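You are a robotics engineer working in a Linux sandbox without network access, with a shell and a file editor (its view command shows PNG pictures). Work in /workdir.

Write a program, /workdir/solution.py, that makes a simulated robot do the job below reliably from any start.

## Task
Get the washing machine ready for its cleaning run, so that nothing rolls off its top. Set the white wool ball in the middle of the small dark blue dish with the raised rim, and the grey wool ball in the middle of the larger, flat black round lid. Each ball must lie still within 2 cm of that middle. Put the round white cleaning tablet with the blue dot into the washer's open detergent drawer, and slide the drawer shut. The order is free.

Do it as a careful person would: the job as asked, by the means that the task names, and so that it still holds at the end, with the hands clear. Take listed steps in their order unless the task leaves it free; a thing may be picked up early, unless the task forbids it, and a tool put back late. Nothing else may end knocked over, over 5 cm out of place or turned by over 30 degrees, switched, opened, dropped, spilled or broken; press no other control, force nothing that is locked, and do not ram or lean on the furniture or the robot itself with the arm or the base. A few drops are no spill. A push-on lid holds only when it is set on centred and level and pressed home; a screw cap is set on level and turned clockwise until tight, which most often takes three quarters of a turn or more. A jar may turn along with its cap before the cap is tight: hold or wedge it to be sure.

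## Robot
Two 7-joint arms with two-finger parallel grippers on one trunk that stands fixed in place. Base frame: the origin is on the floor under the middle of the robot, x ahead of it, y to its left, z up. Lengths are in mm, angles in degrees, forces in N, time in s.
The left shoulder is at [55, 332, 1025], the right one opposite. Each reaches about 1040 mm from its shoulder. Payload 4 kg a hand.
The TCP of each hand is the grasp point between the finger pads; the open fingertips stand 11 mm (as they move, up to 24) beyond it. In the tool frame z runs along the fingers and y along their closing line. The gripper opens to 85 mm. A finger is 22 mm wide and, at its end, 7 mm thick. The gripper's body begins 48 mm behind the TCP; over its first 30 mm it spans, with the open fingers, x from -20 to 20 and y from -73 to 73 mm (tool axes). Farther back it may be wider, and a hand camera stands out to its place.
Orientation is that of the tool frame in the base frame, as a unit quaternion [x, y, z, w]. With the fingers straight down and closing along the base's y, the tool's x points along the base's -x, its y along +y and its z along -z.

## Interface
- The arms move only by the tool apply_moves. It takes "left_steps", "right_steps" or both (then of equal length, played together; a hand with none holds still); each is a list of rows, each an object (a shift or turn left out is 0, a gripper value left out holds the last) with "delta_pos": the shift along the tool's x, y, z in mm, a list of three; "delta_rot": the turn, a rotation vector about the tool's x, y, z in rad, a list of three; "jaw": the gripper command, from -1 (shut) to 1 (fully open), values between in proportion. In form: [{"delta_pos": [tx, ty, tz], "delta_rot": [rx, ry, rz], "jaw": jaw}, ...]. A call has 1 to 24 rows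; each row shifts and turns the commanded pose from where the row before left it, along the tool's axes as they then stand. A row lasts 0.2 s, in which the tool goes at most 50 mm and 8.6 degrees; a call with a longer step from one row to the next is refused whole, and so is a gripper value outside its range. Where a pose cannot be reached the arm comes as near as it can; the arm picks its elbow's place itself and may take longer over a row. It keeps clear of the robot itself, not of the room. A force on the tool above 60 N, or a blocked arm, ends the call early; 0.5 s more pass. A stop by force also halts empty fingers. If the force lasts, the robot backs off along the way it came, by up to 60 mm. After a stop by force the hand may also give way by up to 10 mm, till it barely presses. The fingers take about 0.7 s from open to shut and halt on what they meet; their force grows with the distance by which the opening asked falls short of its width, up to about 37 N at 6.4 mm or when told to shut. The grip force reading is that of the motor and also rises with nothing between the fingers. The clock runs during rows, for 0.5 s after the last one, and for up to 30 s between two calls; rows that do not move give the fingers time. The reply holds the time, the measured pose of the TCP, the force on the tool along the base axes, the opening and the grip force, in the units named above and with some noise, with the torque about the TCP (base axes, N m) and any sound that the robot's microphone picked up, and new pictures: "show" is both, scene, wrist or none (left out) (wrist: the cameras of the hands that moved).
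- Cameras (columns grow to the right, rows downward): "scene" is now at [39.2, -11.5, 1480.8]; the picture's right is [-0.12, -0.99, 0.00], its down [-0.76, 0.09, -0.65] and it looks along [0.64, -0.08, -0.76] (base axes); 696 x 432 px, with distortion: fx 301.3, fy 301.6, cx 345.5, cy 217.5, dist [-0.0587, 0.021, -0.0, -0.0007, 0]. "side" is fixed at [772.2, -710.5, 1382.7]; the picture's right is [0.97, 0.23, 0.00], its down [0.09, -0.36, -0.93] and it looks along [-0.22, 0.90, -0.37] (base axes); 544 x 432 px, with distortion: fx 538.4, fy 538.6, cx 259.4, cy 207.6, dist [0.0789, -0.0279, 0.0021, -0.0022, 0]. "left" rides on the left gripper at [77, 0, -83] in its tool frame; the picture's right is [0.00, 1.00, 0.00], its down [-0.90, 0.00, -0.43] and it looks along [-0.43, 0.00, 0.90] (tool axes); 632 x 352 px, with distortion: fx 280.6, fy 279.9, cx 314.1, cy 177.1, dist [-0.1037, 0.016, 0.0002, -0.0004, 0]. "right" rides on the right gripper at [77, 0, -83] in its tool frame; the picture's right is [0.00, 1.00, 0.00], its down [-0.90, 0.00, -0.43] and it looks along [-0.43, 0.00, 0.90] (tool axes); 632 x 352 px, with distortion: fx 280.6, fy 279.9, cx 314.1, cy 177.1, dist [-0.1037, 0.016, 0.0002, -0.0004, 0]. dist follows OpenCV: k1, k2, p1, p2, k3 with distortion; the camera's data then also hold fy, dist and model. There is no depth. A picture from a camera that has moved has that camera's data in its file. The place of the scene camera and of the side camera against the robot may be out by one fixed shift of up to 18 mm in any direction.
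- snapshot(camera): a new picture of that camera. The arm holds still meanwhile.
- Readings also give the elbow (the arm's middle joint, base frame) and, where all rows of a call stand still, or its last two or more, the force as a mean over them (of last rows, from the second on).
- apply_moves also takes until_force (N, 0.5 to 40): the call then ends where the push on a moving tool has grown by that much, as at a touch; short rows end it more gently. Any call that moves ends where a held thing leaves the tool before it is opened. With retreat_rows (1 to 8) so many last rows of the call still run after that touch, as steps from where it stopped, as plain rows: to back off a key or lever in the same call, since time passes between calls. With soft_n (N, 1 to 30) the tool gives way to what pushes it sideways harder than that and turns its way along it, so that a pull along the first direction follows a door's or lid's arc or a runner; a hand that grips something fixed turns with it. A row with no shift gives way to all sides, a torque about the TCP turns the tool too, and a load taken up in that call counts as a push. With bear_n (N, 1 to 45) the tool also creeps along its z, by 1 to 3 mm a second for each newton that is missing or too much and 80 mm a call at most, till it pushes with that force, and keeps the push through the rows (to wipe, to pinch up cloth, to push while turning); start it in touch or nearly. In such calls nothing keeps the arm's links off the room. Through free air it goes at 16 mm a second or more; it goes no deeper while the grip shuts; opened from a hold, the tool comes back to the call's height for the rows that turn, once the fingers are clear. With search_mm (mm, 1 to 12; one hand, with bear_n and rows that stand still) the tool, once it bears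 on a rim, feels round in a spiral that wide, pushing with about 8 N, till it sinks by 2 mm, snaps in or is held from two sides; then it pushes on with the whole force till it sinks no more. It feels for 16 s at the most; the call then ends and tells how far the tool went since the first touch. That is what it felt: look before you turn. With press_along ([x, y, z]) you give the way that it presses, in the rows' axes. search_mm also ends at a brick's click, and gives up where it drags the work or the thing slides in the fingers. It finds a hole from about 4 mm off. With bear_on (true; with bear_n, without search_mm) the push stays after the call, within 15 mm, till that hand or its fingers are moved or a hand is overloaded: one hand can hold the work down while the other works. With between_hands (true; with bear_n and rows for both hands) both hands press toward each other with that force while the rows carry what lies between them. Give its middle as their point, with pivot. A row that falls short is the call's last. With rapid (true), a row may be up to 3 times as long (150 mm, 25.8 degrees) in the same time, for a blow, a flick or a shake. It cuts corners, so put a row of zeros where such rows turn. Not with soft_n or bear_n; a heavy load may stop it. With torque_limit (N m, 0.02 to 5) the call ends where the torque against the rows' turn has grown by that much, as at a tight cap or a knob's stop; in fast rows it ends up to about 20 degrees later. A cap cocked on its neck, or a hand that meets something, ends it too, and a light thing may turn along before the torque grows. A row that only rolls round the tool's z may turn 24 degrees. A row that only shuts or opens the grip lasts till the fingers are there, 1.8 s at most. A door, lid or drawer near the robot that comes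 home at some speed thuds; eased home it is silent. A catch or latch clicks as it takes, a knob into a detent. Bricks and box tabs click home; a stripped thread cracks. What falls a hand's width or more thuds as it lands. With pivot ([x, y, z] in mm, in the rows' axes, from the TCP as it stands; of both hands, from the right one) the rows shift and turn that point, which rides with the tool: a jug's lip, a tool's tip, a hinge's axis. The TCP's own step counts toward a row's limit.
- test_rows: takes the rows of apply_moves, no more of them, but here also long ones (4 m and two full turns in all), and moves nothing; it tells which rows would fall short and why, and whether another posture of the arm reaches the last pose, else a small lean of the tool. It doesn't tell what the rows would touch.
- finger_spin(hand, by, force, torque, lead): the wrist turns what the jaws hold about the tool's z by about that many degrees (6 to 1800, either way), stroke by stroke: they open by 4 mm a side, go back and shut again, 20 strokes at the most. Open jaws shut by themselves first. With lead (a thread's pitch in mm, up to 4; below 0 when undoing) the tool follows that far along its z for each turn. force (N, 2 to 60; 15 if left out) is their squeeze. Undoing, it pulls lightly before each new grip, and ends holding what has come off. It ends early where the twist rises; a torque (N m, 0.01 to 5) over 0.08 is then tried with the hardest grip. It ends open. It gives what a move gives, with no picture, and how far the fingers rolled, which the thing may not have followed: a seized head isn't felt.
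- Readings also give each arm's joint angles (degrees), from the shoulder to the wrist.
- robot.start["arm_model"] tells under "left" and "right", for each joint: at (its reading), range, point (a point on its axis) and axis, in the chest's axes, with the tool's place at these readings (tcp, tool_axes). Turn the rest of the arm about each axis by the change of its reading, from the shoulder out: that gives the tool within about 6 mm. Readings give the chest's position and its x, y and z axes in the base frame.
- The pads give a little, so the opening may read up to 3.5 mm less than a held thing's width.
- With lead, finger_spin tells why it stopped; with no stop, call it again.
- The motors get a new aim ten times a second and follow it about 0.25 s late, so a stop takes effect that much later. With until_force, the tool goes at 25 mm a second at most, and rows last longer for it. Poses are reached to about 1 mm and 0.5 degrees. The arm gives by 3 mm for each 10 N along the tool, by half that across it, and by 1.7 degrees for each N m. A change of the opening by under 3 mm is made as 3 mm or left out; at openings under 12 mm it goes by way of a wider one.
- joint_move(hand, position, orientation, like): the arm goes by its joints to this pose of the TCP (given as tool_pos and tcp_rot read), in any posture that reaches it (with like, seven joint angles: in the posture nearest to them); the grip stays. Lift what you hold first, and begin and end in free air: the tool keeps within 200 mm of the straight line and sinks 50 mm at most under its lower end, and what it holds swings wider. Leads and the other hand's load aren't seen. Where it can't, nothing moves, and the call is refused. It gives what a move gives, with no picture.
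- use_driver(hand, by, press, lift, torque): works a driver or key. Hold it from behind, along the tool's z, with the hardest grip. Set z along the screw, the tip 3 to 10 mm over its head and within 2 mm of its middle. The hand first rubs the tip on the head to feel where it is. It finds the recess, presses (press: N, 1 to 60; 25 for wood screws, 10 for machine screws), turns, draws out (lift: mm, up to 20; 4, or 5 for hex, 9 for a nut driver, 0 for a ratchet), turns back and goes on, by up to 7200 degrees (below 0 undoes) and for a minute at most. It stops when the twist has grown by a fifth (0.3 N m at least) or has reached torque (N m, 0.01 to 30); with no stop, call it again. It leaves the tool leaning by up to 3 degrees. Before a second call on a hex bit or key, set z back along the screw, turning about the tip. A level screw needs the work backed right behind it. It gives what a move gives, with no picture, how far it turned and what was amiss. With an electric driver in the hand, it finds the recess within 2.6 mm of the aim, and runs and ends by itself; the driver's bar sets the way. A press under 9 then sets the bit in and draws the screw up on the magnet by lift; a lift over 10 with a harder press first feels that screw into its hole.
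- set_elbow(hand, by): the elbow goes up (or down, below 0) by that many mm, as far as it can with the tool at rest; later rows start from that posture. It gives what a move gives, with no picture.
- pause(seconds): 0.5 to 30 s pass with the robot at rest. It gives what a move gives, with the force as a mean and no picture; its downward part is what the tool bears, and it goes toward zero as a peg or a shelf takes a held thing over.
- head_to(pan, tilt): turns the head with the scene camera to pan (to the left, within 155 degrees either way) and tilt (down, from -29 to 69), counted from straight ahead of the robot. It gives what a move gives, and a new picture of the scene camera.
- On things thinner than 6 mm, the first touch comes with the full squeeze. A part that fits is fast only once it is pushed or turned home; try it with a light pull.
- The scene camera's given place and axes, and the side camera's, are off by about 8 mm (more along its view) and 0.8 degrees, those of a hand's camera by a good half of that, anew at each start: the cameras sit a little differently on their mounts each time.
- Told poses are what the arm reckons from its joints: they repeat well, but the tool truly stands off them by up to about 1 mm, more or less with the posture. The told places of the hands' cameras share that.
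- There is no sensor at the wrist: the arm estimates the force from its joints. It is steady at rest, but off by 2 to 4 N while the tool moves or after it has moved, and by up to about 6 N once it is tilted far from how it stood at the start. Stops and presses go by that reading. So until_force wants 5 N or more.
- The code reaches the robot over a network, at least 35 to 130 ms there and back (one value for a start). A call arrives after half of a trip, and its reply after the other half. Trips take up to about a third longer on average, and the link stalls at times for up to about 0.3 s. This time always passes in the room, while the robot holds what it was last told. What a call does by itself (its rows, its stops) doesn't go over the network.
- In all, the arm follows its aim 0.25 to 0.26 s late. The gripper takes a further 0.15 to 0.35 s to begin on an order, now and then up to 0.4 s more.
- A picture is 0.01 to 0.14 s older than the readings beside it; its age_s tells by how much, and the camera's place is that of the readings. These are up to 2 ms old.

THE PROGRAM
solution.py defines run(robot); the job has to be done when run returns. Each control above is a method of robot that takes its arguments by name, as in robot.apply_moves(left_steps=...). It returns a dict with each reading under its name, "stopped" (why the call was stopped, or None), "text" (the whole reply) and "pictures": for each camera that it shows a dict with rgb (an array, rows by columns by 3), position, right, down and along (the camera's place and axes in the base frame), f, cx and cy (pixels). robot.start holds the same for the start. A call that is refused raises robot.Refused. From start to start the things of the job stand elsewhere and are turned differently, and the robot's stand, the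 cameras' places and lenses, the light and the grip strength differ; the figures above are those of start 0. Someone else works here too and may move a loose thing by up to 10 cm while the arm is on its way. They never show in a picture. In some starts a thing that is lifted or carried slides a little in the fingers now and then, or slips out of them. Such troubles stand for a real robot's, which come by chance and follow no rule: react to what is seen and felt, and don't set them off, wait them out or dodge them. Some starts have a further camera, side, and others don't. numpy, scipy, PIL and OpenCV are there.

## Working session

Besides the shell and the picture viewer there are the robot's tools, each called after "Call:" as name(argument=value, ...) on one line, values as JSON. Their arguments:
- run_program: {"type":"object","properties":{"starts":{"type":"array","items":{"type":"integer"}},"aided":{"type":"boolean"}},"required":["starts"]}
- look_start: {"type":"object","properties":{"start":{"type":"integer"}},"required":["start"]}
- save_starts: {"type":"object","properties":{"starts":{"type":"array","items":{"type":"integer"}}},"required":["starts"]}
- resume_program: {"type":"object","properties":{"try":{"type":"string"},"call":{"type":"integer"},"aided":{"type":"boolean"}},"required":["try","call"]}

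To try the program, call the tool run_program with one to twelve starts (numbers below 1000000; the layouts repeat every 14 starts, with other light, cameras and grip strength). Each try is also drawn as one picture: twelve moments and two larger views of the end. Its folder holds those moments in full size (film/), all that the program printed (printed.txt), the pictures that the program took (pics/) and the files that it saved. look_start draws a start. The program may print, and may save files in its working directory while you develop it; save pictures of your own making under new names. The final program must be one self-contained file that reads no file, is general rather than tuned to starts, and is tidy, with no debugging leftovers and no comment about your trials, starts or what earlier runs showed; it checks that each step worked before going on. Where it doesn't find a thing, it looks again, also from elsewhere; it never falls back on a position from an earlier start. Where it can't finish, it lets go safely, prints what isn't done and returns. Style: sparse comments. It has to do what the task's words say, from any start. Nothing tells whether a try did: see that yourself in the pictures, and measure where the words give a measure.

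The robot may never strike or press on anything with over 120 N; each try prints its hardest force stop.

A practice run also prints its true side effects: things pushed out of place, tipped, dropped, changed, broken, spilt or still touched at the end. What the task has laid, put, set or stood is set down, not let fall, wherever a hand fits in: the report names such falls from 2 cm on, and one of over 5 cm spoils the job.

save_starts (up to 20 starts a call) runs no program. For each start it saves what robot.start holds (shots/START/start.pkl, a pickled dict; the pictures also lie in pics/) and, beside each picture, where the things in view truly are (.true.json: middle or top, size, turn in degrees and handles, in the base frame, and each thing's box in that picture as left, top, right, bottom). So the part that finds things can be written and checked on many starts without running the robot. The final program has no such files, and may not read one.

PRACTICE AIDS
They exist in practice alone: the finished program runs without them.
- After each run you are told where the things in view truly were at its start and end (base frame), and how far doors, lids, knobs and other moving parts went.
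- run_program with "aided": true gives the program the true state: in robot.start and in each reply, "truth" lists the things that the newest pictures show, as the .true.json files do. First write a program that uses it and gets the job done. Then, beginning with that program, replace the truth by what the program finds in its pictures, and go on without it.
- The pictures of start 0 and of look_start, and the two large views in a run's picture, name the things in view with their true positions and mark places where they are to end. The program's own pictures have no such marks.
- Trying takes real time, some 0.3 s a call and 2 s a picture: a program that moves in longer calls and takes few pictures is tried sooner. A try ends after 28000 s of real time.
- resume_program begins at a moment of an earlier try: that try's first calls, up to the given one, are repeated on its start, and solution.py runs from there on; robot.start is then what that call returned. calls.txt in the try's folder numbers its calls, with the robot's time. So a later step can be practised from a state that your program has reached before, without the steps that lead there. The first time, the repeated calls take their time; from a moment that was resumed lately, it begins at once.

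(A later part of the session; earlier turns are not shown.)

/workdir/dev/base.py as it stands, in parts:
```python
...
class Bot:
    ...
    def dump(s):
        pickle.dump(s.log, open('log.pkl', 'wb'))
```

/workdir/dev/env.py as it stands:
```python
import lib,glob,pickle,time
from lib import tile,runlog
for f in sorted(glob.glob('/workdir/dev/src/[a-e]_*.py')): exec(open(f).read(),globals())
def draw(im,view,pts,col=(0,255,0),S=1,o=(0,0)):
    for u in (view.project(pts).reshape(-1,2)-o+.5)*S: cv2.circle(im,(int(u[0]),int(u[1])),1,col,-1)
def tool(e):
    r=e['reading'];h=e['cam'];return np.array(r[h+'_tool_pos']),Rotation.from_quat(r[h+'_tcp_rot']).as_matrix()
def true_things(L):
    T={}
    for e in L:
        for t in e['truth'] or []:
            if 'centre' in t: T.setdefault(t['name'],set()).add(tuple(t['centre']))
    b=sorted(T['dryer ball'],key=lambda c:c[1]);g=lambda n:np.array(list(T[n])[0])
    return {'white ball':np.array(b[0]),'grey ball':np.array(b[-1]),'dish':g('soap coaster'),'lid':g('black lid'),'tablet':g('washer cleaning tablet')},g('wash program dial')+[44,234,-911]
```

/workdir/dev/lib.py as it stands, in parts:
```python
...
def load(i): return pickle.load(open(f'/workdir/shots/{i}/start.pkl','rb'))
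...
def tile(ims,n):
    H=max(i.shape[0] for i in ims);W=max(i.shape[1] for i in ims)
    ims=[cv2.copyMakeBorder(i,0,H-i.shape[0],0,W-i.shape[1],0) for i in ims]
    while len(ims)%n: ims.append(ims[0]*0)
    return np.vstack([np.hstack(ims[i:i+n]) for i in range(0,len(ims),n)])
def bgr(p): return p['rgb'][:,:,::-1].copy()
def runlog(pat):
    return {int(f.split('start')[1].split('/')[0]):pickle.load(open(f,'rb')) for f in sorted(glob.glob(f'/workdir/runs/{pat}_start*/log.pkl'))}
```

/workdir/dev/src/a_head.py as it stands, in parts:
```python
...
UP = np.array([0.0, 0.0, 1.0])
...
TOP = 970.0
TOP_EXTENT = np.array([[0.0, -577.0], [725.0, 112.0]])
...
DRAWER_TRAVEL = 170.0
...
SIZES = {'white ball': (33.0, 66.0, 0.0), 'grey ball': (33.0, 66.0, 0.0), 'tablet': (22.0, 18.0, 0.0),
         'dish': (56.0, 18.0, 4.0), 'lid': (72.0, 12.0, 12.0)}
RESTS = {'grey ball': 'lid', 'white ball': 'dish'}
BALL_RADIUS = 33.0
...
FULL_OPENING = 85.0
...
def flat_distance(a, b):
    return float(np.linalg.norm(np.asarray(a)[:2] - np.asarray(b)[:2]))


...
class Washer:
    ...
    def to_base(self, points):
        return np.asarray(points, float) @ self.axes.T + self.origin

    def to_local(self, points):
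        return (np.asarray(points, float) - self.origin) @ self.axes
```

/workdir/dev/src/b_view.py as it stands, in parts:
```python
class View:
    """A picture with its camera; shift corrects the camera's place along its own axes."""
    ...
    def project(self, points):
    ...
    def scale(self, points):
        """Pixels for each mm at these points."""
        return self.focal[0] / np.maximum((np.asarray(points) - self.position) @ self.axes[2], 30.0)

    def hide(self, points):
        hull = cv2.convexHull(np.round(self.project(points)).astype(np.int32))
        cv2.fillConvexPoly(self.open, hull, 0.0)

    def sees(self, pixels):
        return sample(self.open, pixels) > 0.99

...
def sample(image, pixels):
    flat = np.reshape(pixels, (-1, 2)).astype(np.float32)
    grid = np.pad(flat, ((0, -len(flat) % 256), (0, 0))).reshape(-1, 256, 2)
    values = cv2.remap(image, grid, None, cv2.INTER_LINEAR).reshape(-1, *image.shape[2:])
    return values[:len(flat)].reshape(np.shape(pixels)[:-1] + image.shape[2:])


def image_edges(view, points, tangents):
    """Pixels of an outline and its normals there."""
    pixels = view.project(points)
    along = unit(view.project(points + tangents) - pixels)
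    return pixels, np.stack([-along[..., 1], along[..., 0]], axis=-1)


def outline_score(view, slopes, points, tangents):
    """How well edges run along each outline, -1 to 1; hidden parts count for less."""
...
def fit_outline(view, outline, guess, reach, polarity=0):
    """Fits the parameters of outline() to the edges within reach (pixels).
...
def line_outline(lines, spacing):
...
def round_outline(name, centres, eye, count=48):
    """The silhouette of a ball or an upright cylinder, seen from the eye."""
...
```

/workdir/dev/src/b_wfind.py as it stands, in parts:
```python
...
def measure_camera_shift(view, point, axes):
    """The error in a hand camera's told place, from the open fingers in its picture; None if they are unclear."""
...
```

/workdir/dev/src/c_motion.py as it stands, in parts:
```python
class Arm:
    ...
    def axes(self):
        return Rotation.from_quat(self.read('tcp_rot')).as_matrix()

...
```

View /workdir/dev/m0.png

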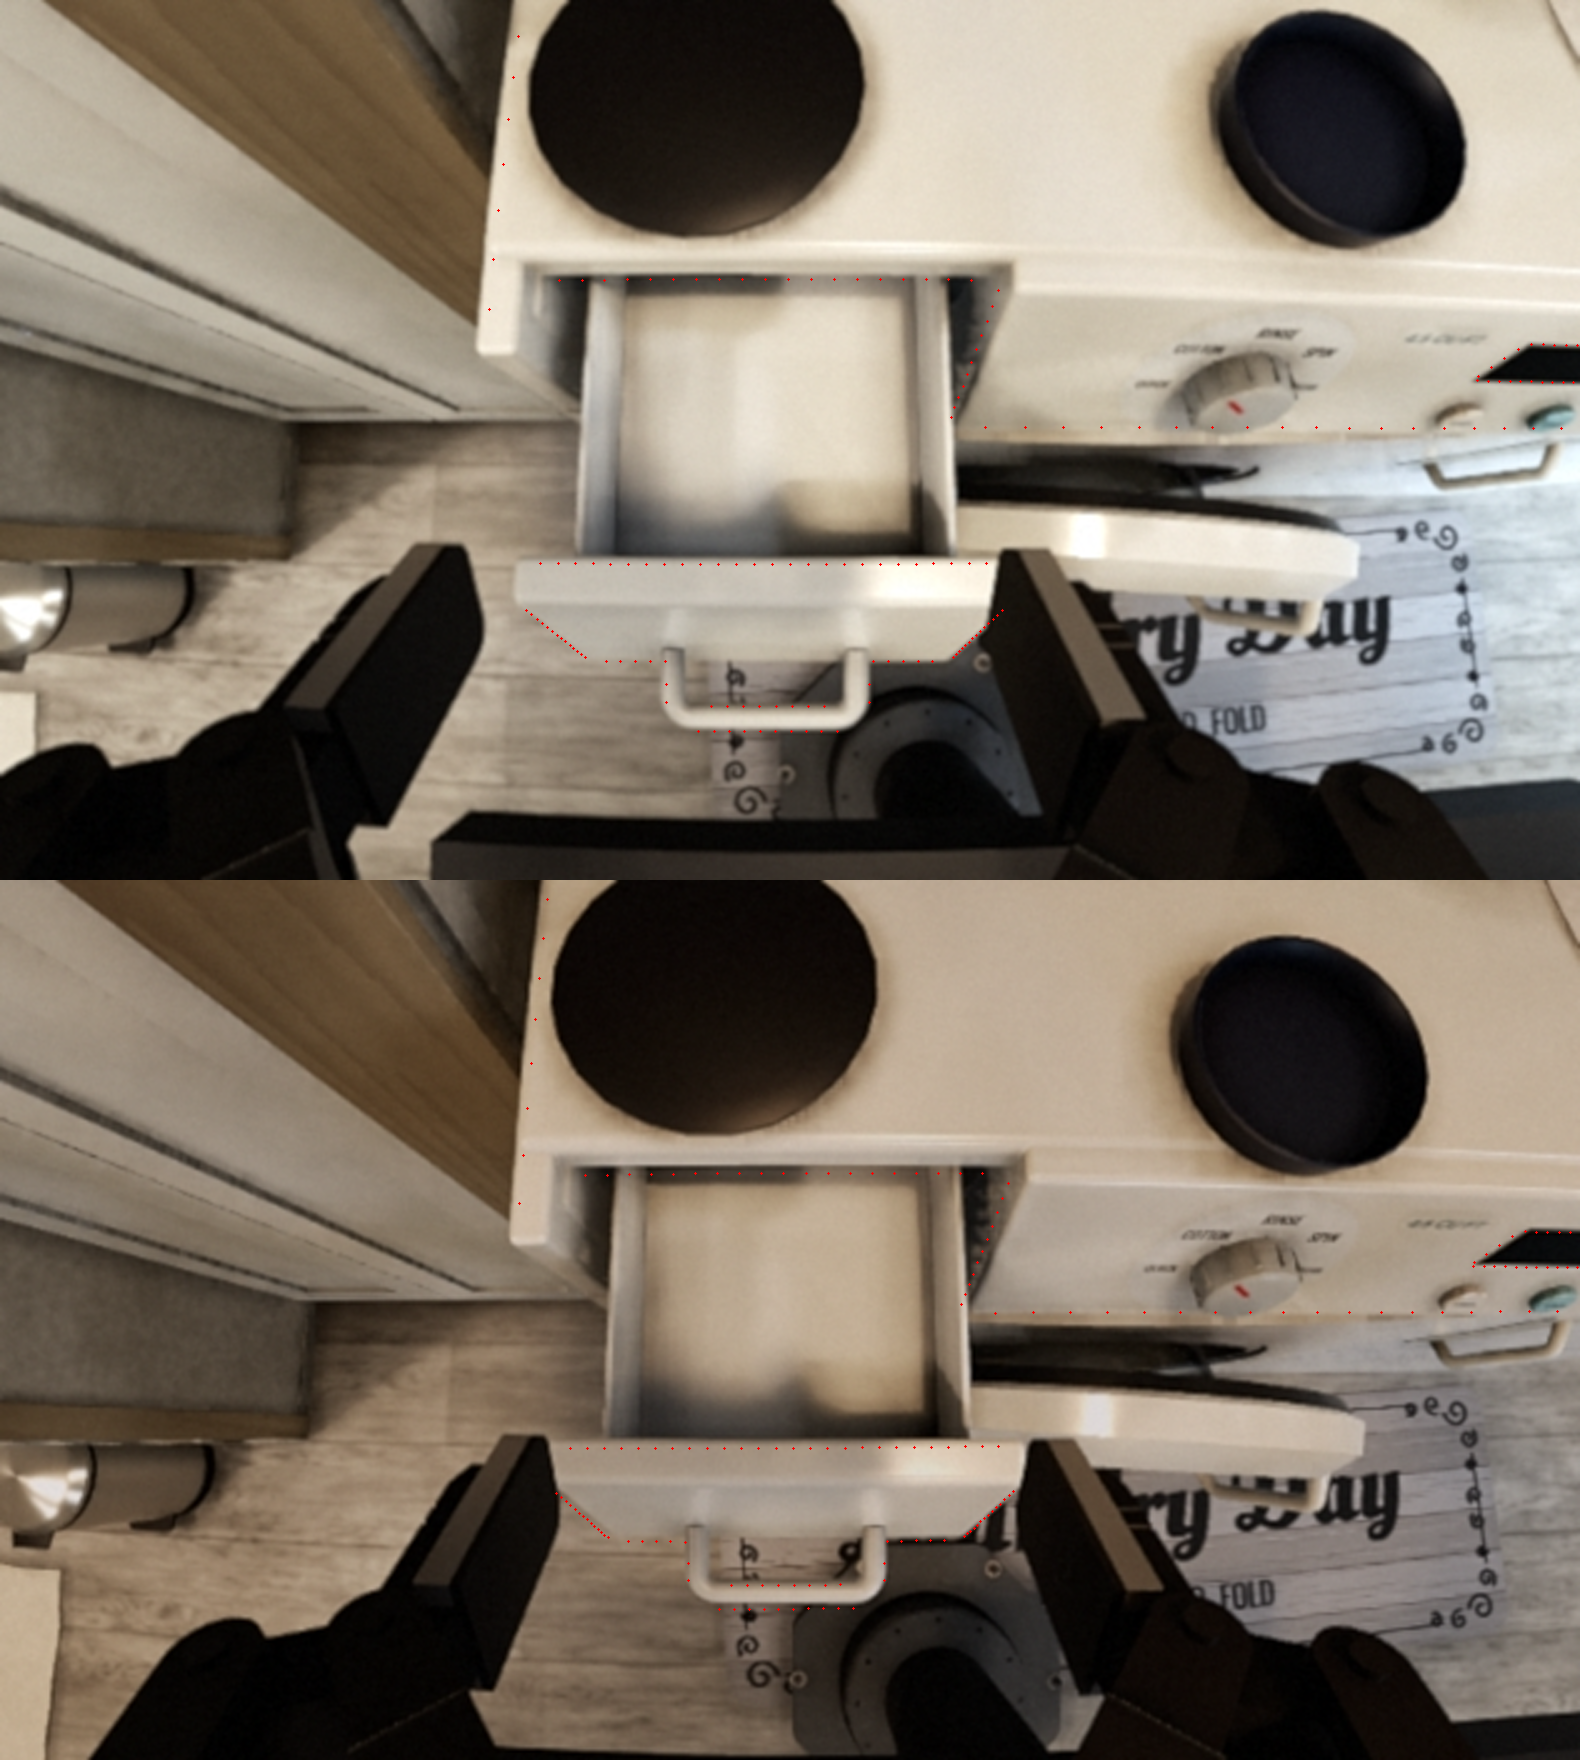

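```bash
cd /workdir/dev; cat > t10.py <<'EOF'
from env import *
import matplotlib
EOF
python t10.py 2>&1 | tail -1
cat > t10.py <<'EOF'
from env import *
R=runlog('003')
lines={'left':((-10,113,967),(90,113,967),(0,1,0)),'pbot':((-47,-260,853),(-47,-330,853),(1,0,0)),'pbot2':((-47,-115,853),(-47,-180,853),(1,0,0)),'slot':((0,-70,950),(0,70,950),(1,0,0)),
'slotR':((-10,-100,947),(-40,-100,868),(0,1,0)),'dispT':((-21.5,-378,943),(-21.5,-395,943),(1,0,0)),'dispB':((-32,-378,911),(-32,-410,911),(1,0,0)),'dispL':((-23,-375,938),(-31,-375,915),(0,1,0)),
'ptop':((3-125,-70,958),(3-125,70,958),(1,0,0)),'dbot':((-175,55,850),(-175,90,850),(1,0,0)),'dsideL':((-143,97,945),(-170,97,862),(0,1,0)),'dsideR':((-152,-97,915),(-170,-97,862),(0,1,0)),
'hf':((-205,-30,877),(-205,30,877),(1,0,0)),'hb':((-193,-30,877),(-193,30,877),(1,0,0)),'hl':((-195,50,878),(-180,50,882),(0,1,0)),'hr':((-195,-50,878),(-180,-50,882),(0,1,0)),
'wallL':((-115,83,918),(-10,83,918),(0,1,0)),'wallR':((-115,-83,918),(-10,-83,918),(0,1,0))}
offs=np.arange(-14,14.1,.5)
for n,(a,b,d) in lines.items():
    out=[]
    for s,L in R.items():
        T,o=true_things(L);E={e['tag']:e for e in L}
        if 'sh' not in E['top3']: E['top3']['sh']=measure_camera_shift(View(E['top3']['pic']),*tool(E['top3'])); E['drawer']['v']=View(E['drawer']['pic'],E['top3']['sh'])
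        v=E['drawer']['v']
        P=np.linspace(a,b,30)+[o[0],o[1],0]
        pr=sample(np.log(v.grey+12),v.project(P[None]+offs[:,None,None]*np.array(d))).mean(1)
        g=pr[4:]-pr[:-4];k=np.abs(g).argmax();out.append((offs[k+2],g[k]))
    out=np.array(out);print(n,np.median(out[:,0]),out[:,0].tolist(),np.median(out[:,1]).round(2))
EOF
python t10.py
```

```text
ModuleNotFoundError: No module named 'matplotlib'
left 4.5 [5.0, 3.5, 6.0, 4.5, 0.0, 4.0, 4.5, 4.5, 4.5, 7.0, 7.0, 9.0] -0.72
pbot -8.75 [-10.0, -13.0, -13.0, -12.0, 7.0, -8.0, -8.0, -13.0, -1.5, -8.0, -9.5, -6.5] 0.11
pbot2 -11.0 [-10.0, -13.0, -13.0, -12.0, -13.0, -13.0, -8.0, -13.0, -8.5, -8.5, -10.0, -7.5] 0.36
slot 1.0 [2.5, -1.5, -1.0, 1.0, -10.0, -1.0, 3.5, -2.0, 3.0, 2.5, 1.0, 2.5] 0.5
slotR -6.75 [-5.5, -8.0, -6.0, -7.0, -13.0, -8.5, -7.0, -7.0, -6.5, -4.5, -4.0, -2.0] -0.31
dispT -1.75 [-1.5, -3.0, -2.0, -2.5, -13.0, -6.0, 0.5, -2.0, 1.0, 1.0, 0.0, 3.0] 1.09
dispB 0.5 [0.5, -1.0, -1.0, -1.0, -13.0, -4.5, 2.0, 0.5, 1.0, 2.5, 1.5, 5.0] -0.92
dispL -4.0 [-5.0, -10.0, -3.0, -9.0, 7.0, -13.0, -5.5, -5.0, -2.5, 3.5, 2.5, 9.0] 0.53
ptop 1.75 [3.0, 0.0, 0.0, 1.5, -7.0, -0.5, 4.0, 0.0, 3.0, 3.0, 2.0, 2.5] -0.68
dbot -6.5 [-8.0, -12.0, -4.0, -11.5, -10.0, -3.5, -5.5, -4.5, 1.5, -7.5, -8.0, 0.0] 0.1
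dsideL 7.0 [-0.5, 13.0, 6.5, 12.0, 10.5, 5.5, 7.5, 5.0, -2.0, 12.5, 3.5, 13.0] -0.13
dsideR -4.0 [-3.0, -8.0, -5.5, -5.0, -13.0, -9.0, -1.5, -7.0, -1.5, -0.5, -2.0, 1.5] 0.44
hf -1.0 [0.5, -3.0, -3.0, -1.5, -9.5, -4.0, 2.5, -4.0, 1.5, 0.0, -0.5, 0.5] 0.8
hb -11.0 [-11.5, -13.0, -2.5, -13.0, 12.0, -2.5, -9.5, -4.5, -10.5, -12.0, -12.5, -11.5] 0.61
hl -8.75 [2.5, -8.0, -9.0, -9.0, -11.5, -8.5, -10.5, -10.5, -9.5, 3.0, -7.5, 4.0] 0.2
hr -0.5 [-0.5, -1.5, -0.5, -1.0, -2.0, -0.5, -1.0, -3.0, 0.0, -0.5, 1.0, 1.0] 0.85
wallL 3.5 [4.0, 2.5, 4.5, 3.5, 0.0, 3.5, 2.5, 3.5, 3.0, 5.0, 5.5, 6.5] -0.47
wallR -4.5 [-4.5, -5.5, -3.0, -5.0, -5.0, -4.5, -6.0, -4.5, -4.5, -3.5, -2.5, -1.5] 0.64
```

```bash
cd /workdir/dev; cat > t11.py <<'EOF'
from env import *
R=runlog('003')
for s,L in R.items():
    print(s,[ (None if (x:=measure_camera_shift(View(e['pic']),*tool(e))) is None else x.round(1).tolist()) for e in L if e['cam']=='left'])
EOF
python t11.py
```

```text
14 [[10.0, 5.3, 4.9], [9.5, 6.2, 5.1], [9.8, 5.3, 5.1], [10.0, 5.3, 5.3], [9.7, 5.0, 5.5]]
15 [[3.2, 5.3, 4.7], None, [2.8, 5.3, 4.7], [3.1, 5.3, 4.9], [3.3, 5.6, 4.8]]
16 [[0.8, 2.5, 1.2], [-0.2, 2.3, 1.5], [-0.2, 2.3, 1.1], [0.3, 2.3, 0.9], [0.2, 2.7, 1.0]]
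17 [[2.5, 5.8, -3.4], [2.9, 5.8, -3.9], [3.0, 5.9, -3.9], [2.9, 5.8, -3.7], [2.0, 5.8, -3.7]]
18 [None, [-0.4, -8.1, -3.6], [-0.7, -8.6, -2.9], [-0.4, -8.0, -3.1], None]
19 [[0.5, 0.0, 0.7], None, [0.5, 0.3, 0.9], None, None]
20 [None, [1.2, 1.7, -7.8], [0.9, 1.6, -7.7], [1.1, 1.7, -7.1], [0.8, 1.6, -6.8]]
21 [[0.4, 2.2, -1.3], [0.5, 2.2, -1.3], [-0.1, 1.5, -0.9], [0.2, 2.1, -1.1], [0.1, 1.1, -1.3]]
22 [[-2.6, -0.2, 2.7], None, [-2.8, -0.2, 2.6], [-2.6, -0.4, 3.0], [-2.9, -0.6, 3.1]]
23 [[1.2, 1.8, 1.9], None, [2.1, 2.3, 2.2], [2.2, 2.2, 2.8], [1.8, 1.7, 1.7]]
24 [[6.0, 2.7, 1.0], None, [5.0, 1.6, 0.3], [6.4, 2.5, 0.8], [6.0, 2.5, 0.6]]
25 [None, None, [0.4, -1.1, 4.8], [0.6, -1.1, 6.0], [-0.3, -1.4, 5.2]]
```

```bash
cd /workdir/dev; cat > t12.py <<'EOF'
from env import *
R=runlog('003')
ims=[]
for s,L in R.items():
    E={e['tag']:e for e in L}
    ims.append(lib.bgr(E['top3']['pic']))
cv2.imwrite('m0.png',tile(ims,3))
EOF
python t12.py
```

```text
(no output)
```

View /workdir/dev/m0.png

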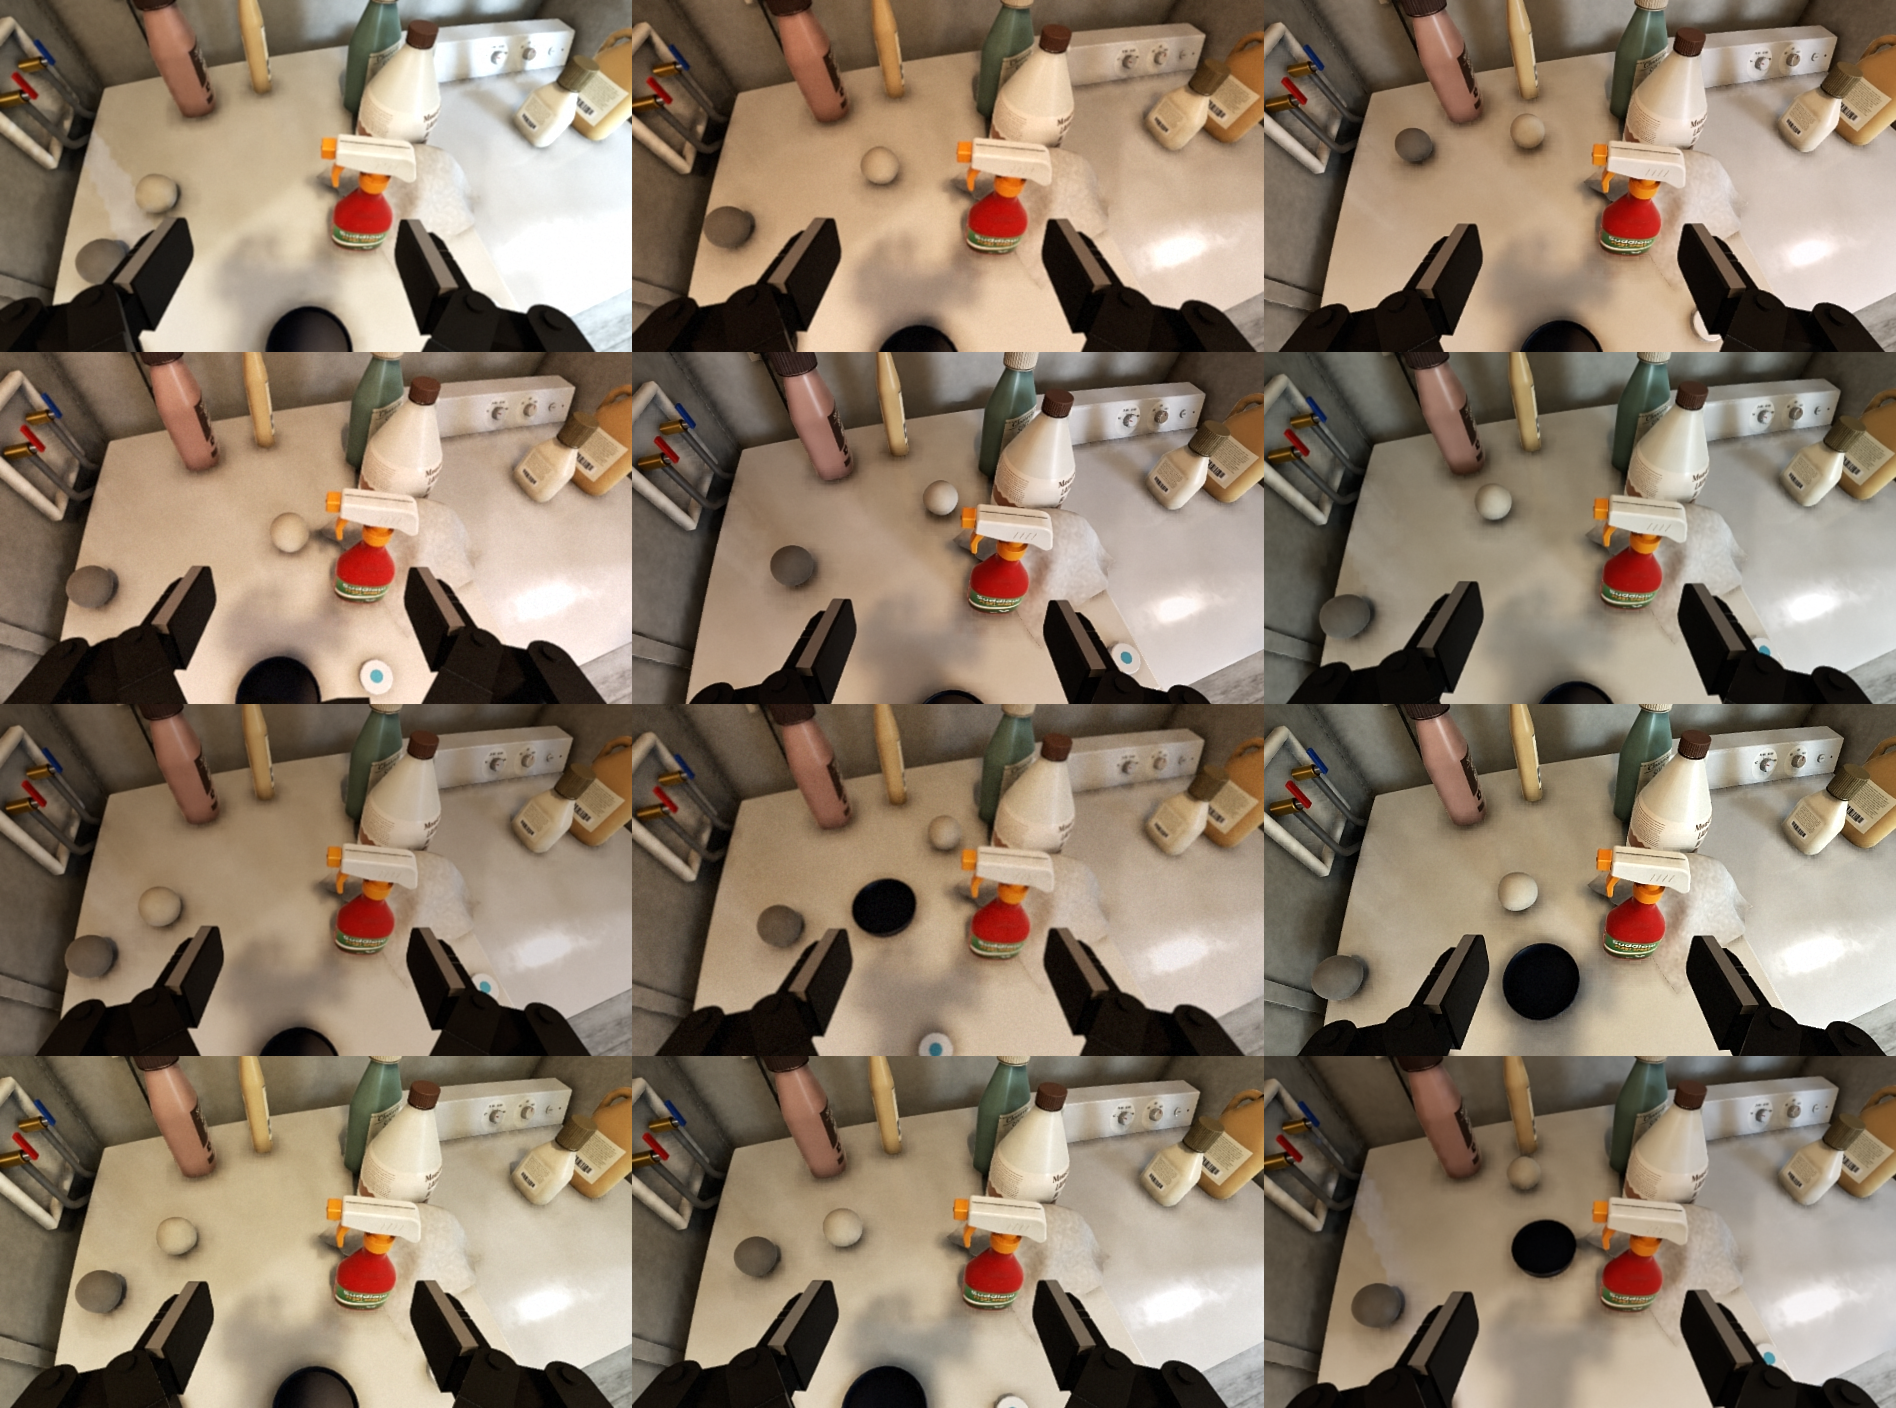

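```bash
cd /workdir/dev; cat > src/b_wfind.py <<'EOF'
def mirrored(lines):
    return lines + [((b[0], -b[1], b[2]), (a[0], -a[1], a[2])) for a, b in lines]


DISPLAY = [(-22.5, -377, 943), (-22.5, -477, 943), (-32, -477, 911), (-32, -377, 911)]
BODY_EDGES = [np.concatenate(parts) for parts in zip(
    line_outline([((-30, 117, 967), (700, 117, 967)), ((725, 100, 968), (725, -400, 968)),
                  ((-55, -110, 853), (-55, -560, 853))], 22),
    line_outline([((1, -95, 950), (1, 95, 950)), ((-5, -106, 960), (-45, -106, 855))], 8),
    line_outline(list(zip(DISPLAY, DISPLAY[1:] + DISPLAY[:1])), 7))]
DRAWER_EDGES = line_outline(mirrored([
    ((4.5, 0, 958), (4.5, 92, 958)), ((-52, 52, 850), (-52, 92, 850)), ((-15, 100, 952), (-48, 100, 856)),
    ((-81, 0, 877), (-81, 38, 877)), ((-69, 0, 877), (-69, 32, 877)), ((-70, 51, 878), (-52, 51, 882)),
    ((10, 87, 918), (70, 87, 918))]), 7)
FINGER_EDGES = line_outline(mirrored([
    ((10.5, -48.2, 8.2), (10.5, -44.2, 8.2)), ((6.5, -42.65, 10.6), (-6.5, -42.65, 10.6)),
    ((-10.7, -42.65, 6), (-10.7, -42.65, -20))]), 1)


def lattice(span, step, dimensions=2):
    ticks = np.arange(-span, span + step / 2, step)
    return np.array(list(product(ticks, repeat=dimensions)))


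def measure_camera_shift(pictures, point, axes):
    """The error in a hand camera's told place, from the open fingers in its pictures; None if they are unclear.

    The point and the axes are those of the tool in the last picture.
    """
    view = View({**pictures[-1], 'rgb': np.mean([picture['rgb'] for picture in pictures], axis=0)})
    points, tangents = point + FINGER_EDGES[0] @ axes.T, FINGER_EDGES[1] @ axes.T
    shifts = lattice(15, 1.5, 3)
    pixels, normals = image_edges(view, points - (shifts @ view.axes)[:, None], tangents)
    light = np.log(view.grey + 12)
    contrast = np.tanh(sample(light, pixels - 2.5 * normals) - sample(light, pixels + 2.5 * normals)).mean(1)
    shift, _, support = fit_outline(view, lambda s: (points - s @ view.axes, tangents),
                                    shifts[contrast.argmax()], 4, polarity=-1)
    DEBUG.append(support)
    return shift if support > 0.75 else None


def hide_fingers(view, point, axes, opening):
    half, grown = opening / 2, (FULL_OPENING - opening) / 5
    parts = [((-13, 13), (half - 2, half + 11), (-30, 13 + grown)),
             ((-15, 15), (half + 3, half + 18), (-30, 5 + grown)),
             ((-20, 20), (half - 2, 80), (-60, -22 + grown))]
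    for side, part in product((-1, 1), parts):
        view.hide(point + (np.array(list(product(*part))) * [1, side, 1]) @ axes.T)


def washer_outline(washer, lift=0.0):
    points = np.vstack([BODY_EDGES[0], DRAWER_EDGES[0] - [washer.opening, 0, 0]])
    return washer.to_base(points) + lift * UP, np.vstack([BODY_EDGES[1], DRAWER_EDGES[1]]) @ washer.axes.T


def find_opening(view, washer, lift=0.0):
    """How far the drawer stands open, and how well the picture bears that out."""
    def outline(opening):
        return (washer.to_base(DRAWER_EDGES[0] - np.multiply.outer(opening, [1, 0, 0]) + lift * UP),
                DRAWER_EDGES[1] @ washer.axes.T)

    openings = np.arange(-6, DRAWER_TRAVEL + 6, 2.0)
    best = openings[outline_score(view, view.slopes(1.5), *outline(openings[:, None])).argmax()]
    (opening,), _, support = fit_outline(view, lambda values: outline(values[0]), [best], 3)
    return opening, support


def find_washer(view, around, span, step, yaws, level_known):
    """The washer within span of a place, or None."""
    slopes = view.slopes(2.2)
    places = np.asarray(around)[:2] + lattice(span, step)
    best = (-1.0, None)
    for yaw in yaws:
        turned = Washer(0, 0, yaw, 0)
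        points = turned.to_base(BODY_EDGES[0]) + np.pad(places, ((0, 0), (0, 1)))[:, None]
        score = outline_score(view, slopes, points, BODY_EDGES[1] @ turned.axes.T)
        if score.max() > best[0]:
            best = (score.max(), Washer(*places[score.argmax()], yaw, 0))
    rough = best[1]

    def outline(values):
        return washer_outline(Washer(*values[:4]), 0.0 if level_known else values[4])

    guess = [*rough.origin[:2], rough.yaw, find_opening(view, rough)[0], 0.0]
    for reach in (8, 4):
        guess, seen, support = fit_outline(view, outline, guess, reach)
        guess[3] = find_opening(view, Washer(*guess[:4]), guess[4])[0]
    DEBUG.append((best[0], seen, support, guess))
    return Washer(*guess[:4]) if seen > 0.4 and support > 0.5 else None


def measure_scene_shift(view, washer):
    """The error in the scene camera's told place, from the washer as a hand has seen it."""
    points, tangents = washer_outline(washer)
    shifts = lattice(42, 6, 3)
    score = outline_score(view, view.slopes(2.2), points - (shifts @ view.axes)[:, None], tangents)
    return fit_outline(view, lambda s: (points - s @ view.axes, tangents), shifts[score.argmax()], 5)[0]


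DEBUG = []


EOF
cat > t8.py <<'EOF'
from env import *
R=runlog('003')
for s,L in R.items():
    T,o=true_things(L);E={e['tag']:e for e in L}
    t=time.time();v=View(E['scene']['pic'])
    w=find_washer(v,(540,200),260,10,range(-12,13,4),False);d=DEBUG[-1]
    print(s,'scene %.2f %.2f %.2f'%d[:3],(d[3]-[o[0],o[1],0,125,0]).round(1).tolist(),end=' ')
    sh=measure_camera_shift([e['pic'] for e in L if e['cam']=='left'],*tool(E['top3']));print('cal %.2f'%DEBUG[-1],end=' ')
    v2=View(E['drawer']['pic'],sh);hide_fingers(v2,*tool(E['drawer']),85)
    w2=find_washer(v2,w.origin,48,4,[w.yaw],True);d=DEBUG[-1]
    print('hand %.2f %.2f %.2f'%d[:3],(d[3]-[o[0],o[1],0,125,0]).round(1).tolist()[:4],np.round(find_opening(v2,w2)[1],2),(measure_scene_shift(v,w2)@v.axes).round(),round(time.time()-t,1))
EOF
python t8.py
```

```text
14 scene 0.81 1.00 0.76 [7.0, 7.1, 0.2, -2.7, 11.2] cal 0.95 hand 0.62 0.68 0.84 [1.3, -0.2, -0.2, 0.4] 0.81 [ -9.  -9. -11.] 0.9
15 scene 0.86 1.00 0.80 [-2.7, -0.5, 0.4, -2.0, 3.6] cal 1.00 hand 0.62 0.67 0.85 [-2.2, -1.2, 0.0, -0.2] 0.91 [-1. -1. -5.] 0.8
16 scene 0.78 1.00 0.75 [16.7, -2.6, 0.5, -1.2, 5.1] cal 1.00 hand 0.64 0.67 0.86 [-1.9, 0.9, 0.1, -0.0] 0.91 [-19.   3.  -6.] 0.7
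17 scene 0.78 1.00 0.75 [14.8, 4.5, 1.8, -1.1, -3.8] cal 0.98 hand 0.53 0.68 0.86 [-0.1, -0.7, -0.3, 0.2] 0.88 [-10.   2.  -8.] 0.8
18 scene 0.81 1.00 0.85 [-0.0, 9.1, 0.1, -0.9, 4.6] cal 0.88 hand 0.64 0.65 0.87 [-1.6, -2.7, -0.4, -0.0] 0.94 [ -2. -13.  -5.] 0.9
19 scene 0.82 1.00 0.72 [-7.9, -1.1, -0.3, -2.3, 6.4] cal 0.80 hand 0.62 0.66 0.84 [-2.2, -0.6, -0.5, 0.2] 0.89 [ 4.  1. -6.] 0.8
20 scene 0.79 1.00 0.77 [6.7, 0.6, 1.5, -0.8, 0.5] cal 0.95 hand 0.52 0.67 0.70 [2.9, -1.8, -0.2, 1.2] 0.59 [-7. -3.  2.] 0.8
21 scene 0.79 1.00 0.72 [12.8, -3.1, 0.5, -2.2, 9.1] cal 1.00 hand 0.58 0.67 0.81 [-2.5, -0.2, 0.3, -0.4] 0.89 [-17.   3. -10.] 0.8
22 scene 0.78 1.00 0.84 [-2.1, 0.3, -0.3, -2.1, 13.0] cal 0.90 hand 0.61 0.68 0.70 [2.3, -0.6, -0.2, 0.6] 0.64 [  2.  -1. -12.] 0.8
23 scene 0.77 1.00 0.70 [2.0, -2.0, 0.3, -2.7, 10.1] cal 1.00 hand 0.64 0.67 0.80 [1.9, 0.9, 0.0, 0.6] 0.9 [ -3.   2. -10.] 0.8
24 scene 0.84 1.00 0.77 [-3.6, 7.4, -0.0, -3.2, 10.2] cal 1.00 hand 0.64 0.68 0.82 [0.6, 1.3, 0.0, 0.6] 0.89 [  2.  -6. -10.] 0.9
25 scene 0.84 1.00 0.70 [5.7, 17.1, 0.2, -4.3, 6.7] cal 1.00 hand 0.60 0.68 0.79 [1.6, 3.3, 0.4, 0.7] 0.77 [ -7. -12.  -6.] 0.8
```

```bash
cd /workdir/dev; cat > src/b_xthings.py <<'EOF'
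def resting_centres(name, places, things):
    """Where the middle of a thing is when it lies at these places."""
    places = np.reshape(places, (-1, 2))
    level = np.full(len(places), TOP + SIZES[name][1] / 2)
    for rest in RESTS.values():
        if name in RESTS and rest in things:
            level += SIZES[rest][2] * (np.linalg.norm(places - things[rest][:2], axis=1) < SIZES[rest][0])
    return np.c_[places, level]


def disc(name, centres, eye, share, count=16):
    """Points that lie this share of the way from a thing's middle to its silhouette."""
    centres = np.asarray(centres)
    return centres[..., None, :] + share * (round_outline(name, centres, eye, count)[0] - centres[..., None, :])


def seen_mean(view, image, points):
    """The mean of an image over the points that are in sight, and their share."""
    pixels = view.project(points)
    seen = view.sees(pixels)
    return (sample(image, pixels) * seen).sum(-1) / np.maximum(seen.sum(-1), 1), seen.mean(-1)


def blueness(view):
    red, green, blue = np.moveaxis(np.log(view.rgb + 12), 2, 0)
    return np.minimum(green, blue) - red


def likeness(view, name, centres):
    """How much the picture looks like the thing at each of these places, 0 to 1."""
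    eye, light = view.position, np.log(view.grey + 12)
    if name == 'tablet':
        face = centres + 9 * UP
        ring = np.array([(np.cos(a), np.sin(a), 0) for a in np.linspace(0, 2 * np.pi, 10, endpoint=False)])
        blue = blueness(view)
        dot, seen = seen_mean(view, blue, face[:, None] + 4 * ring)
        pixels = view.project(face[:, None] + 15 * ring)
        around = np.sort(np.where(view.sees(pixels), sample(blue, pixels), np.inf), axis=1)[:, -2]
        brighter = seen_mean(view, light, face[:, None] + 15 * ring)[0] - seen_mean(view, light, face[:, None] + 4 * ring)[0]
        return np.tanh(2.5 * np.maximum(dot - around, 0)) * (seen > 0.9) * (brighter > 0)
    if name in RESTS:
        size = np.median(view.scale(centres)) * BALL_RADIUS
        return np.maximum(outline_score(view, view.slopes(np.clip(size / 14, 1, 3)), *round_outline(name, centres, eye, 32)), 0)
    inner, outer = (view.project(disc(name, centres, eye, share, 24)) for share in (0.88, 1.12))
    seen = view.sees(inner) & view.sees(outer)
    step = np.tanh(np.maximum(sample(light, outer) - sample(light, inner), 0)) * seen
    return step.sum(-1) / np.sqrt(np.maximum(seen.sum(-1), 1) * seen.shape[-1])


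def peaks(centres, scores, apart, count):
    found, scores = [], scores.copy()
    while len(found) < count and scores.max() > 0:
        best = scores.argmax()
        found.append((centres[best], scores[best]))
        scores[np.linalg.norm(centres - centres[best], axis=1) < apart] = 0
    return found


EOF
cat > prep.py <<'EOF'
from env import *
R=runlog('003');D={}
for s,L in R.items():
    T,o=true_things(L);E={e['tag']:e for e in L}
    v=View(E['scene']['pic'])
    w=find_washer(v,(540,200),260,10,range(-12,13,4),False)
    sh=measure_camera_shift([e['pic'] for e in L if e['cam']=='left'],*tool(E['top3']))
    v2=View(E['drawer']['pic'],sh);hide_fingers(v2,*tool(E['drawer']),85)
    w2=find_washer(v2,w.origin,48,4,w.yaw+np.array([-2,0,2]),True)
    shr=measure_camera_shift([E['tab']['pic']],*tool(E['tab']))
    D[s]=dict(left=sh,right=shr,scene=measure_scene_shift(v,w2),washer=(*w2.origin[:2],w2.yaw,w2.opening))
    print(s,shr)
pickle.dump(D,open('prep.pkl','wb'))
EOF
python prep.py
cat >> env.py <<'EOF'
def views_of(s,L):
    D=pickle.load(open('/workdir/dev/prep.pkl','rb'))[s];V={}
    for e in L:
        v=View(e['pic'],D[e['cam']])
        if e['cam']!='scene': hide_fingers(v,*tool(e),85)
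        V[e['tag']]=v
    return V,Washer(*D['washer'])
EOF
cat > t13.py <<'EOF'
from env import *
R=runlog('003')
for s,L in R.items():
    T,o=true_things(L);V,w=views_of(s,L);t=time.time()
    g=np.array(list(product(np.arange(0,725,5.),np.arange(-577,112,5.))))
    P=w.to_base(np.c_[g,np.zeros(len(g))])[:,:2]
    print(s)
    for n in ('tablet','dish','lid','white ball'):
        C=resting_centres(n,P,{})
        S={k:likeness(v,n,C) for k,v in V.items()}
        line=''
        for key,sc in (('scene',S['scene']),('best3',np.sort(list(S.values()),axis=0)[-3:].mean(0))):
            line+=' '+key
            for c,x in peaks(C,sc,40,3 if n in RESTS else 2):
                d=min(flat_distance(c,T[m]) for m in ([n] if n not in RESTS else RESTS))
                line+=' %.2f(%d)'%(x,d)
        print('   ',n,line)
    print(time.time()-t)
EOF
python t13.py
```

```text
14 [-1.13634026  1.66502362  1.80057474]
15 [-0.75097361 -3.264323    5.47291508]
16 [-1.44565792  1.89683642  3.33437191]
17 [ 2.32265087  0.08551704 -5.627622  ]
18 [-4.48005363 -0.27534029  6.95636496]
19 [-0.62740131  3.27938326 11.37653179]
20 [-2.08238279 -0.71943502 -3.2823619 ]
21 [-1.91095195 -1.96267362  0.10541142]
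22 [-2.75424537  1.30682651  0.38470509]
23 [-0.59064145  4.65615025  4.07710484]
24 [-4.42893278  0.53402117 -0.07154804]
25 [-4.26418156 -1.63610333  5.52277624]
14
    tablet  scene 0.69(4) 0.16(216) best3 0.53(4) 0.16(262)
    dish  scene 0.94(4) 0.63(270) best3 0.84(4) 0.44(266)
    lid  scene 0.95(2) 0.40(267) best3 0.66(2) 0.53(279)
    white ball  scene 0.90(7) 0.74(351) 0.60(185) best3 0.71(7) 0.62(3) 0.50(333)
2.8566157817840576
15
    tablet  scene 0.82(4) 0.24(308) best3 0.55(4) 0.19(396)
    dish  scene 0.95(2) 0.69(226) best3 0.86(2) 0.49(218)
    lid  scene 0.95(5) 0.41(252) best3 0.66(5) 0.51(234)
    white ball  scene 0.90(18) 0.63(364) 0.60(238) best3 0.77(1) 0.72(9) 0.52(304)
2.544741630554199
16
    tablet  scene 0.71(2) 0.21(431) best3 0.55(2) 0.31(233)
    dish  scene 0.93(3) 0.67(233) best3 0.85(3) 0.44(223)
    lid  scene 0.94(6) 0.41(250) best3 0.63(4) 0.52(236)
    white ball  scene 0.89(3) 0.71(413) 0.61(436) best3 0.79(3) 0.59(42) 0.59(3)
2.524167537689209
17
    tablet  scene 0.70(13) 0.39(112) best3 0.61(6) 0.19(145)
    dish  scene 0.93(8) 0.67(242) best3 0.80(4) 0.41(242)
    lid  scene 0.93(11) 0.39(214) best3 0.56(241) 0.52(5)
    white ball  scene 0.80(20) 0.73(293) 0.58(195) best3 0.77(5) 0.66(6) 0.53(288)
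2.657158613204956
18
    tablet  scene 0.79(5) 0.21(200) best3 0.67(4) 0.30(257)
    dish  scene 0.94(6) 0.59(280) best3 0.78(6) 0.36(300)
    lid  scene 0.91(6) 0.42(289) best3 0.54(5) 0.46(294)
    white ball  scene 0.80(11) 0.68(385) 0.62(11) best3 0.81(0) 0.79(2) 0.54(339)
2.697627067565918
19
    tablet  scene 0.79(7) 0.15(299) best3 0.49(5) 0.28(286)
    dish  scene 0.93(3) 0.67(238) best3 0.81(3) 0.45(233)
    lid  scene 0.95(7) 0.43(230) best3 0.67(4) 0.50(244)
    white ball  scene 0.76(15) 0.66(17) 0.65(399) best3 0.75(2) 0.64(5) 0.53(365)
2.8565704822540283
20
    tablet  scene 0.58(23) 0.22(215) best3 0.31(2) 0.24(291)
    dish  scene 0.93(13) 0.71(255) best3 0.83(8) 0.40(270)
    lid  scene 0.90(2) 0.41(241) best3 0.54(3) 0.51(259)
    white ball  scene 0.72(8) 0.70(349) 0.62(220) best3 0.81(10) 0.62(7) 0.52(322)
2.7947635650634766
21
    tablet  scene 0.81(3) 0.28(234) best3 0.91(2) 0.29(276)
    dish  scene 0.92(3) 0.62(349) best3 0.91(2) 0.39(333)
    lid  scene 0.87(1) 0.42(338) best3 0.61(5) 0.41(331)
    white ball  scene 0.91(9) 0.65(193) 0.61(9) best3 0.85(10) 0.64(5) 0.59(150)
2.571707248687744
22
    tablet  scene 0.70(3) 0.24(196) best3 0.53(3) 0.24(216)
    dish  scene 0.88(3) 0.67(225) best3 0.96(3) 0.46(216)
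    lid  scene 0.95(1) 0.41(222) best3 0.69(1) 0.45(220)
    white ball  scene 0.68(187) 0.67(11) 0.66(13) best3 0.85(6) 0.55(160) 0.55(4)
2.633395195007324
23
    tablet  scene 0.79(2) 0.28(180) best3 0.57(2) 0.27(209)
    dish  scene 0.95(5) 0.58(232) best3 0.85(1) 0.46(226)
    lid  scene 0.96(1) 0.41(221) best3 0.69(3) 0.54(240)
    white ball  scene 0.80(3) 0.67(387) 0.61(237) best3 0.81(3) 0.79(10) 0.51(189)
2.582091808319092
24
    tablet  scene 0.86(3) 0.26(215) best3 0.53(3) 0.22(425)
    dish  scene 0.94(1) 0.62(202) best3 0.84(1) 0.47(183)
    lid  scene 0.97(2) 0.42(183) best3 0.67(2) 0.55(197)
    white ball  scene 0.88(3) 0.66(345) 0.59(282) best3 0.85(4) 0.84(3) 0.51(283)
2.689734697341919
25
    tablet  scene 0.82(7) 0.38(190) best3 0.52(5) 0.23(402)
    dish  scene 0.91(2) 0.63(334) best3 0.94(8) 0.48(308)
    lid  scene 0.97(1) 0.43(306) best3 0.68(1) 0.43(316)
    white ball  scene 0.84(8) 0.68(211) 0.65(10) best3 0.77(4) 0.65(190) 0.60(10)
2.6775805950164795
```

```bash
cd /workdir/dev; cat > src/b_yclutter.py <<'EOF'
def find_clutter(main, others, washer):
    """Points on what stands on the washer, by matching the pictures over a range of depths."""
    def detail(view):
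        return (view.rgb - cv2.GaussianBlur(view.rgb, (0, 0), 3)) * view.open[..., None]

    def overlap(a, b):
        return cv2.boxFilter(cv2.transform(a * b, np.ones((1, 3), np.float32)), -1, (7, 7))

    rays = main.rays(np.dstack(np.meshgrid(*map(np.arange, main.grey.shape[::-1]))))
    coarse = cv2.resize(rays, None, fx=0.25, fy=0.25, interpolation=cv2.INTER_AREA)
    depths = 1 / np.linspace(1 / 900, 1 / 130, 110)
    own, theirs = detail(main), [detail(view) for view in others]
    energy = overlap(own, own)
    best, best_index = np.zeros_like(energy), np.zeros(energy.shape, np.int16)
    for index, depth in enumerate(depths):
        matches = []
        for view, image in zip(others, theirs):
            pixels = cv2.resize(view.project(main.position + depth * coarse).astype(np.float32), energy.shape[::-1])
            warped = cv2.remap(image, pixels, None, cv2.INTER_LINEAR)
            matches.append(overlap(own, warped) / np.sqrt((energy + 10) * (overlap(warped, warped) + 10)))
        match = (np.sum(matches, axis=0) - 0.7 * np.min(matches, axis=0)) / (len(others) - 0.7)
        best_index[match > best] = index
        best = np.maximum(best, match)
    best_index[(best < 0.8) | (energy < 50) | (cv2.erode(main.open, np.ones((15, 15)), borderValue=0) < 1)] = 0
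    cv2.filterSpeckles(best_index, 0, 60, 1)
    sharp = (best_index > 0) & (np.sum(own * own, axis=2) > 0.8 * energy)
    depth = depths[best_index[sharp]]
    points = main.position + rays[sharp] * depth[:, None]
    local = washer.to_local(points)
    on_top = np.all((local[:, :2] > TOP_EXTENT[0] - 40) & (local[:, :2] < TOP_EXTENT[1] + 40), axis=1)
    on_top &= points[:, 2] > TOP + 25
    cells, which = np.unique(np.round(points[on_top] / 8), axis=0, return_inverse=True)
    area = np.bincount(which.ravel(), (depth[on_top] / main.focal[0]) ** 2, len(cells))
    return cells[area > 8] * 8


EOF
cat > t14.py <<'EOF'
from env import *
R=runlog('003');ims=[];CL={}
for s,L in R.items():
    T,o=true_things(L);V,w=views_of(s,L);t=time.time()
    Q=find_clutter(V['top2'],[V['top0'],V['top1'],V['top3']],w);CL[s]=Q
    print(s,len(Q),time.time()-t)
    Q=w.to_local(Q);top=np.zeros((480,460,3),np.uint8);k=.62
    col=cv2.applyColorMap(np.clip((Q[:,2]-970)/300*255,0,255).astype(np.uint8)[:,None],cv2.COLORMAP_JET)[:,0]
    f=lambda q:(int((160-q[1])*k),int((760-q[0])*k))
    for i in np.argsort(Q[:,2]): cv2.circle(top,f(Q[i]),2,col[i].tolist(),-1)
    for n,c in T.items(): cv2.circle(top,f(w.to_local(c)),int(SIZES[n][0]*k),(255,255,255),1)
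    cv2.putText(top,str(s),(5,470),0,.6,(255,255,255));ims.append(cv2.copyMakeBorder(top,1,1,1,1,0,value=(90,90,90)))
cv2.imwrite('m0.png',tile(ims,4));pickle.dump(CL,open('clouds.pkl','wb'))
EOF
python t14.py
```

```text
14 642 1.093137502670288
15 604 1.0697076320648193
16 814 1.0614376068115234
17 769 0.9811310768127441
18 900 1.072265863418579
19 702 1.0583748817443848
20 741 1.030867576599121
21 707 1.049910306930542
22 819 1.0703165531158447
23 798 1.107616901397705
24 796 1.0659010410308838
25 689 1.067772626876831
```

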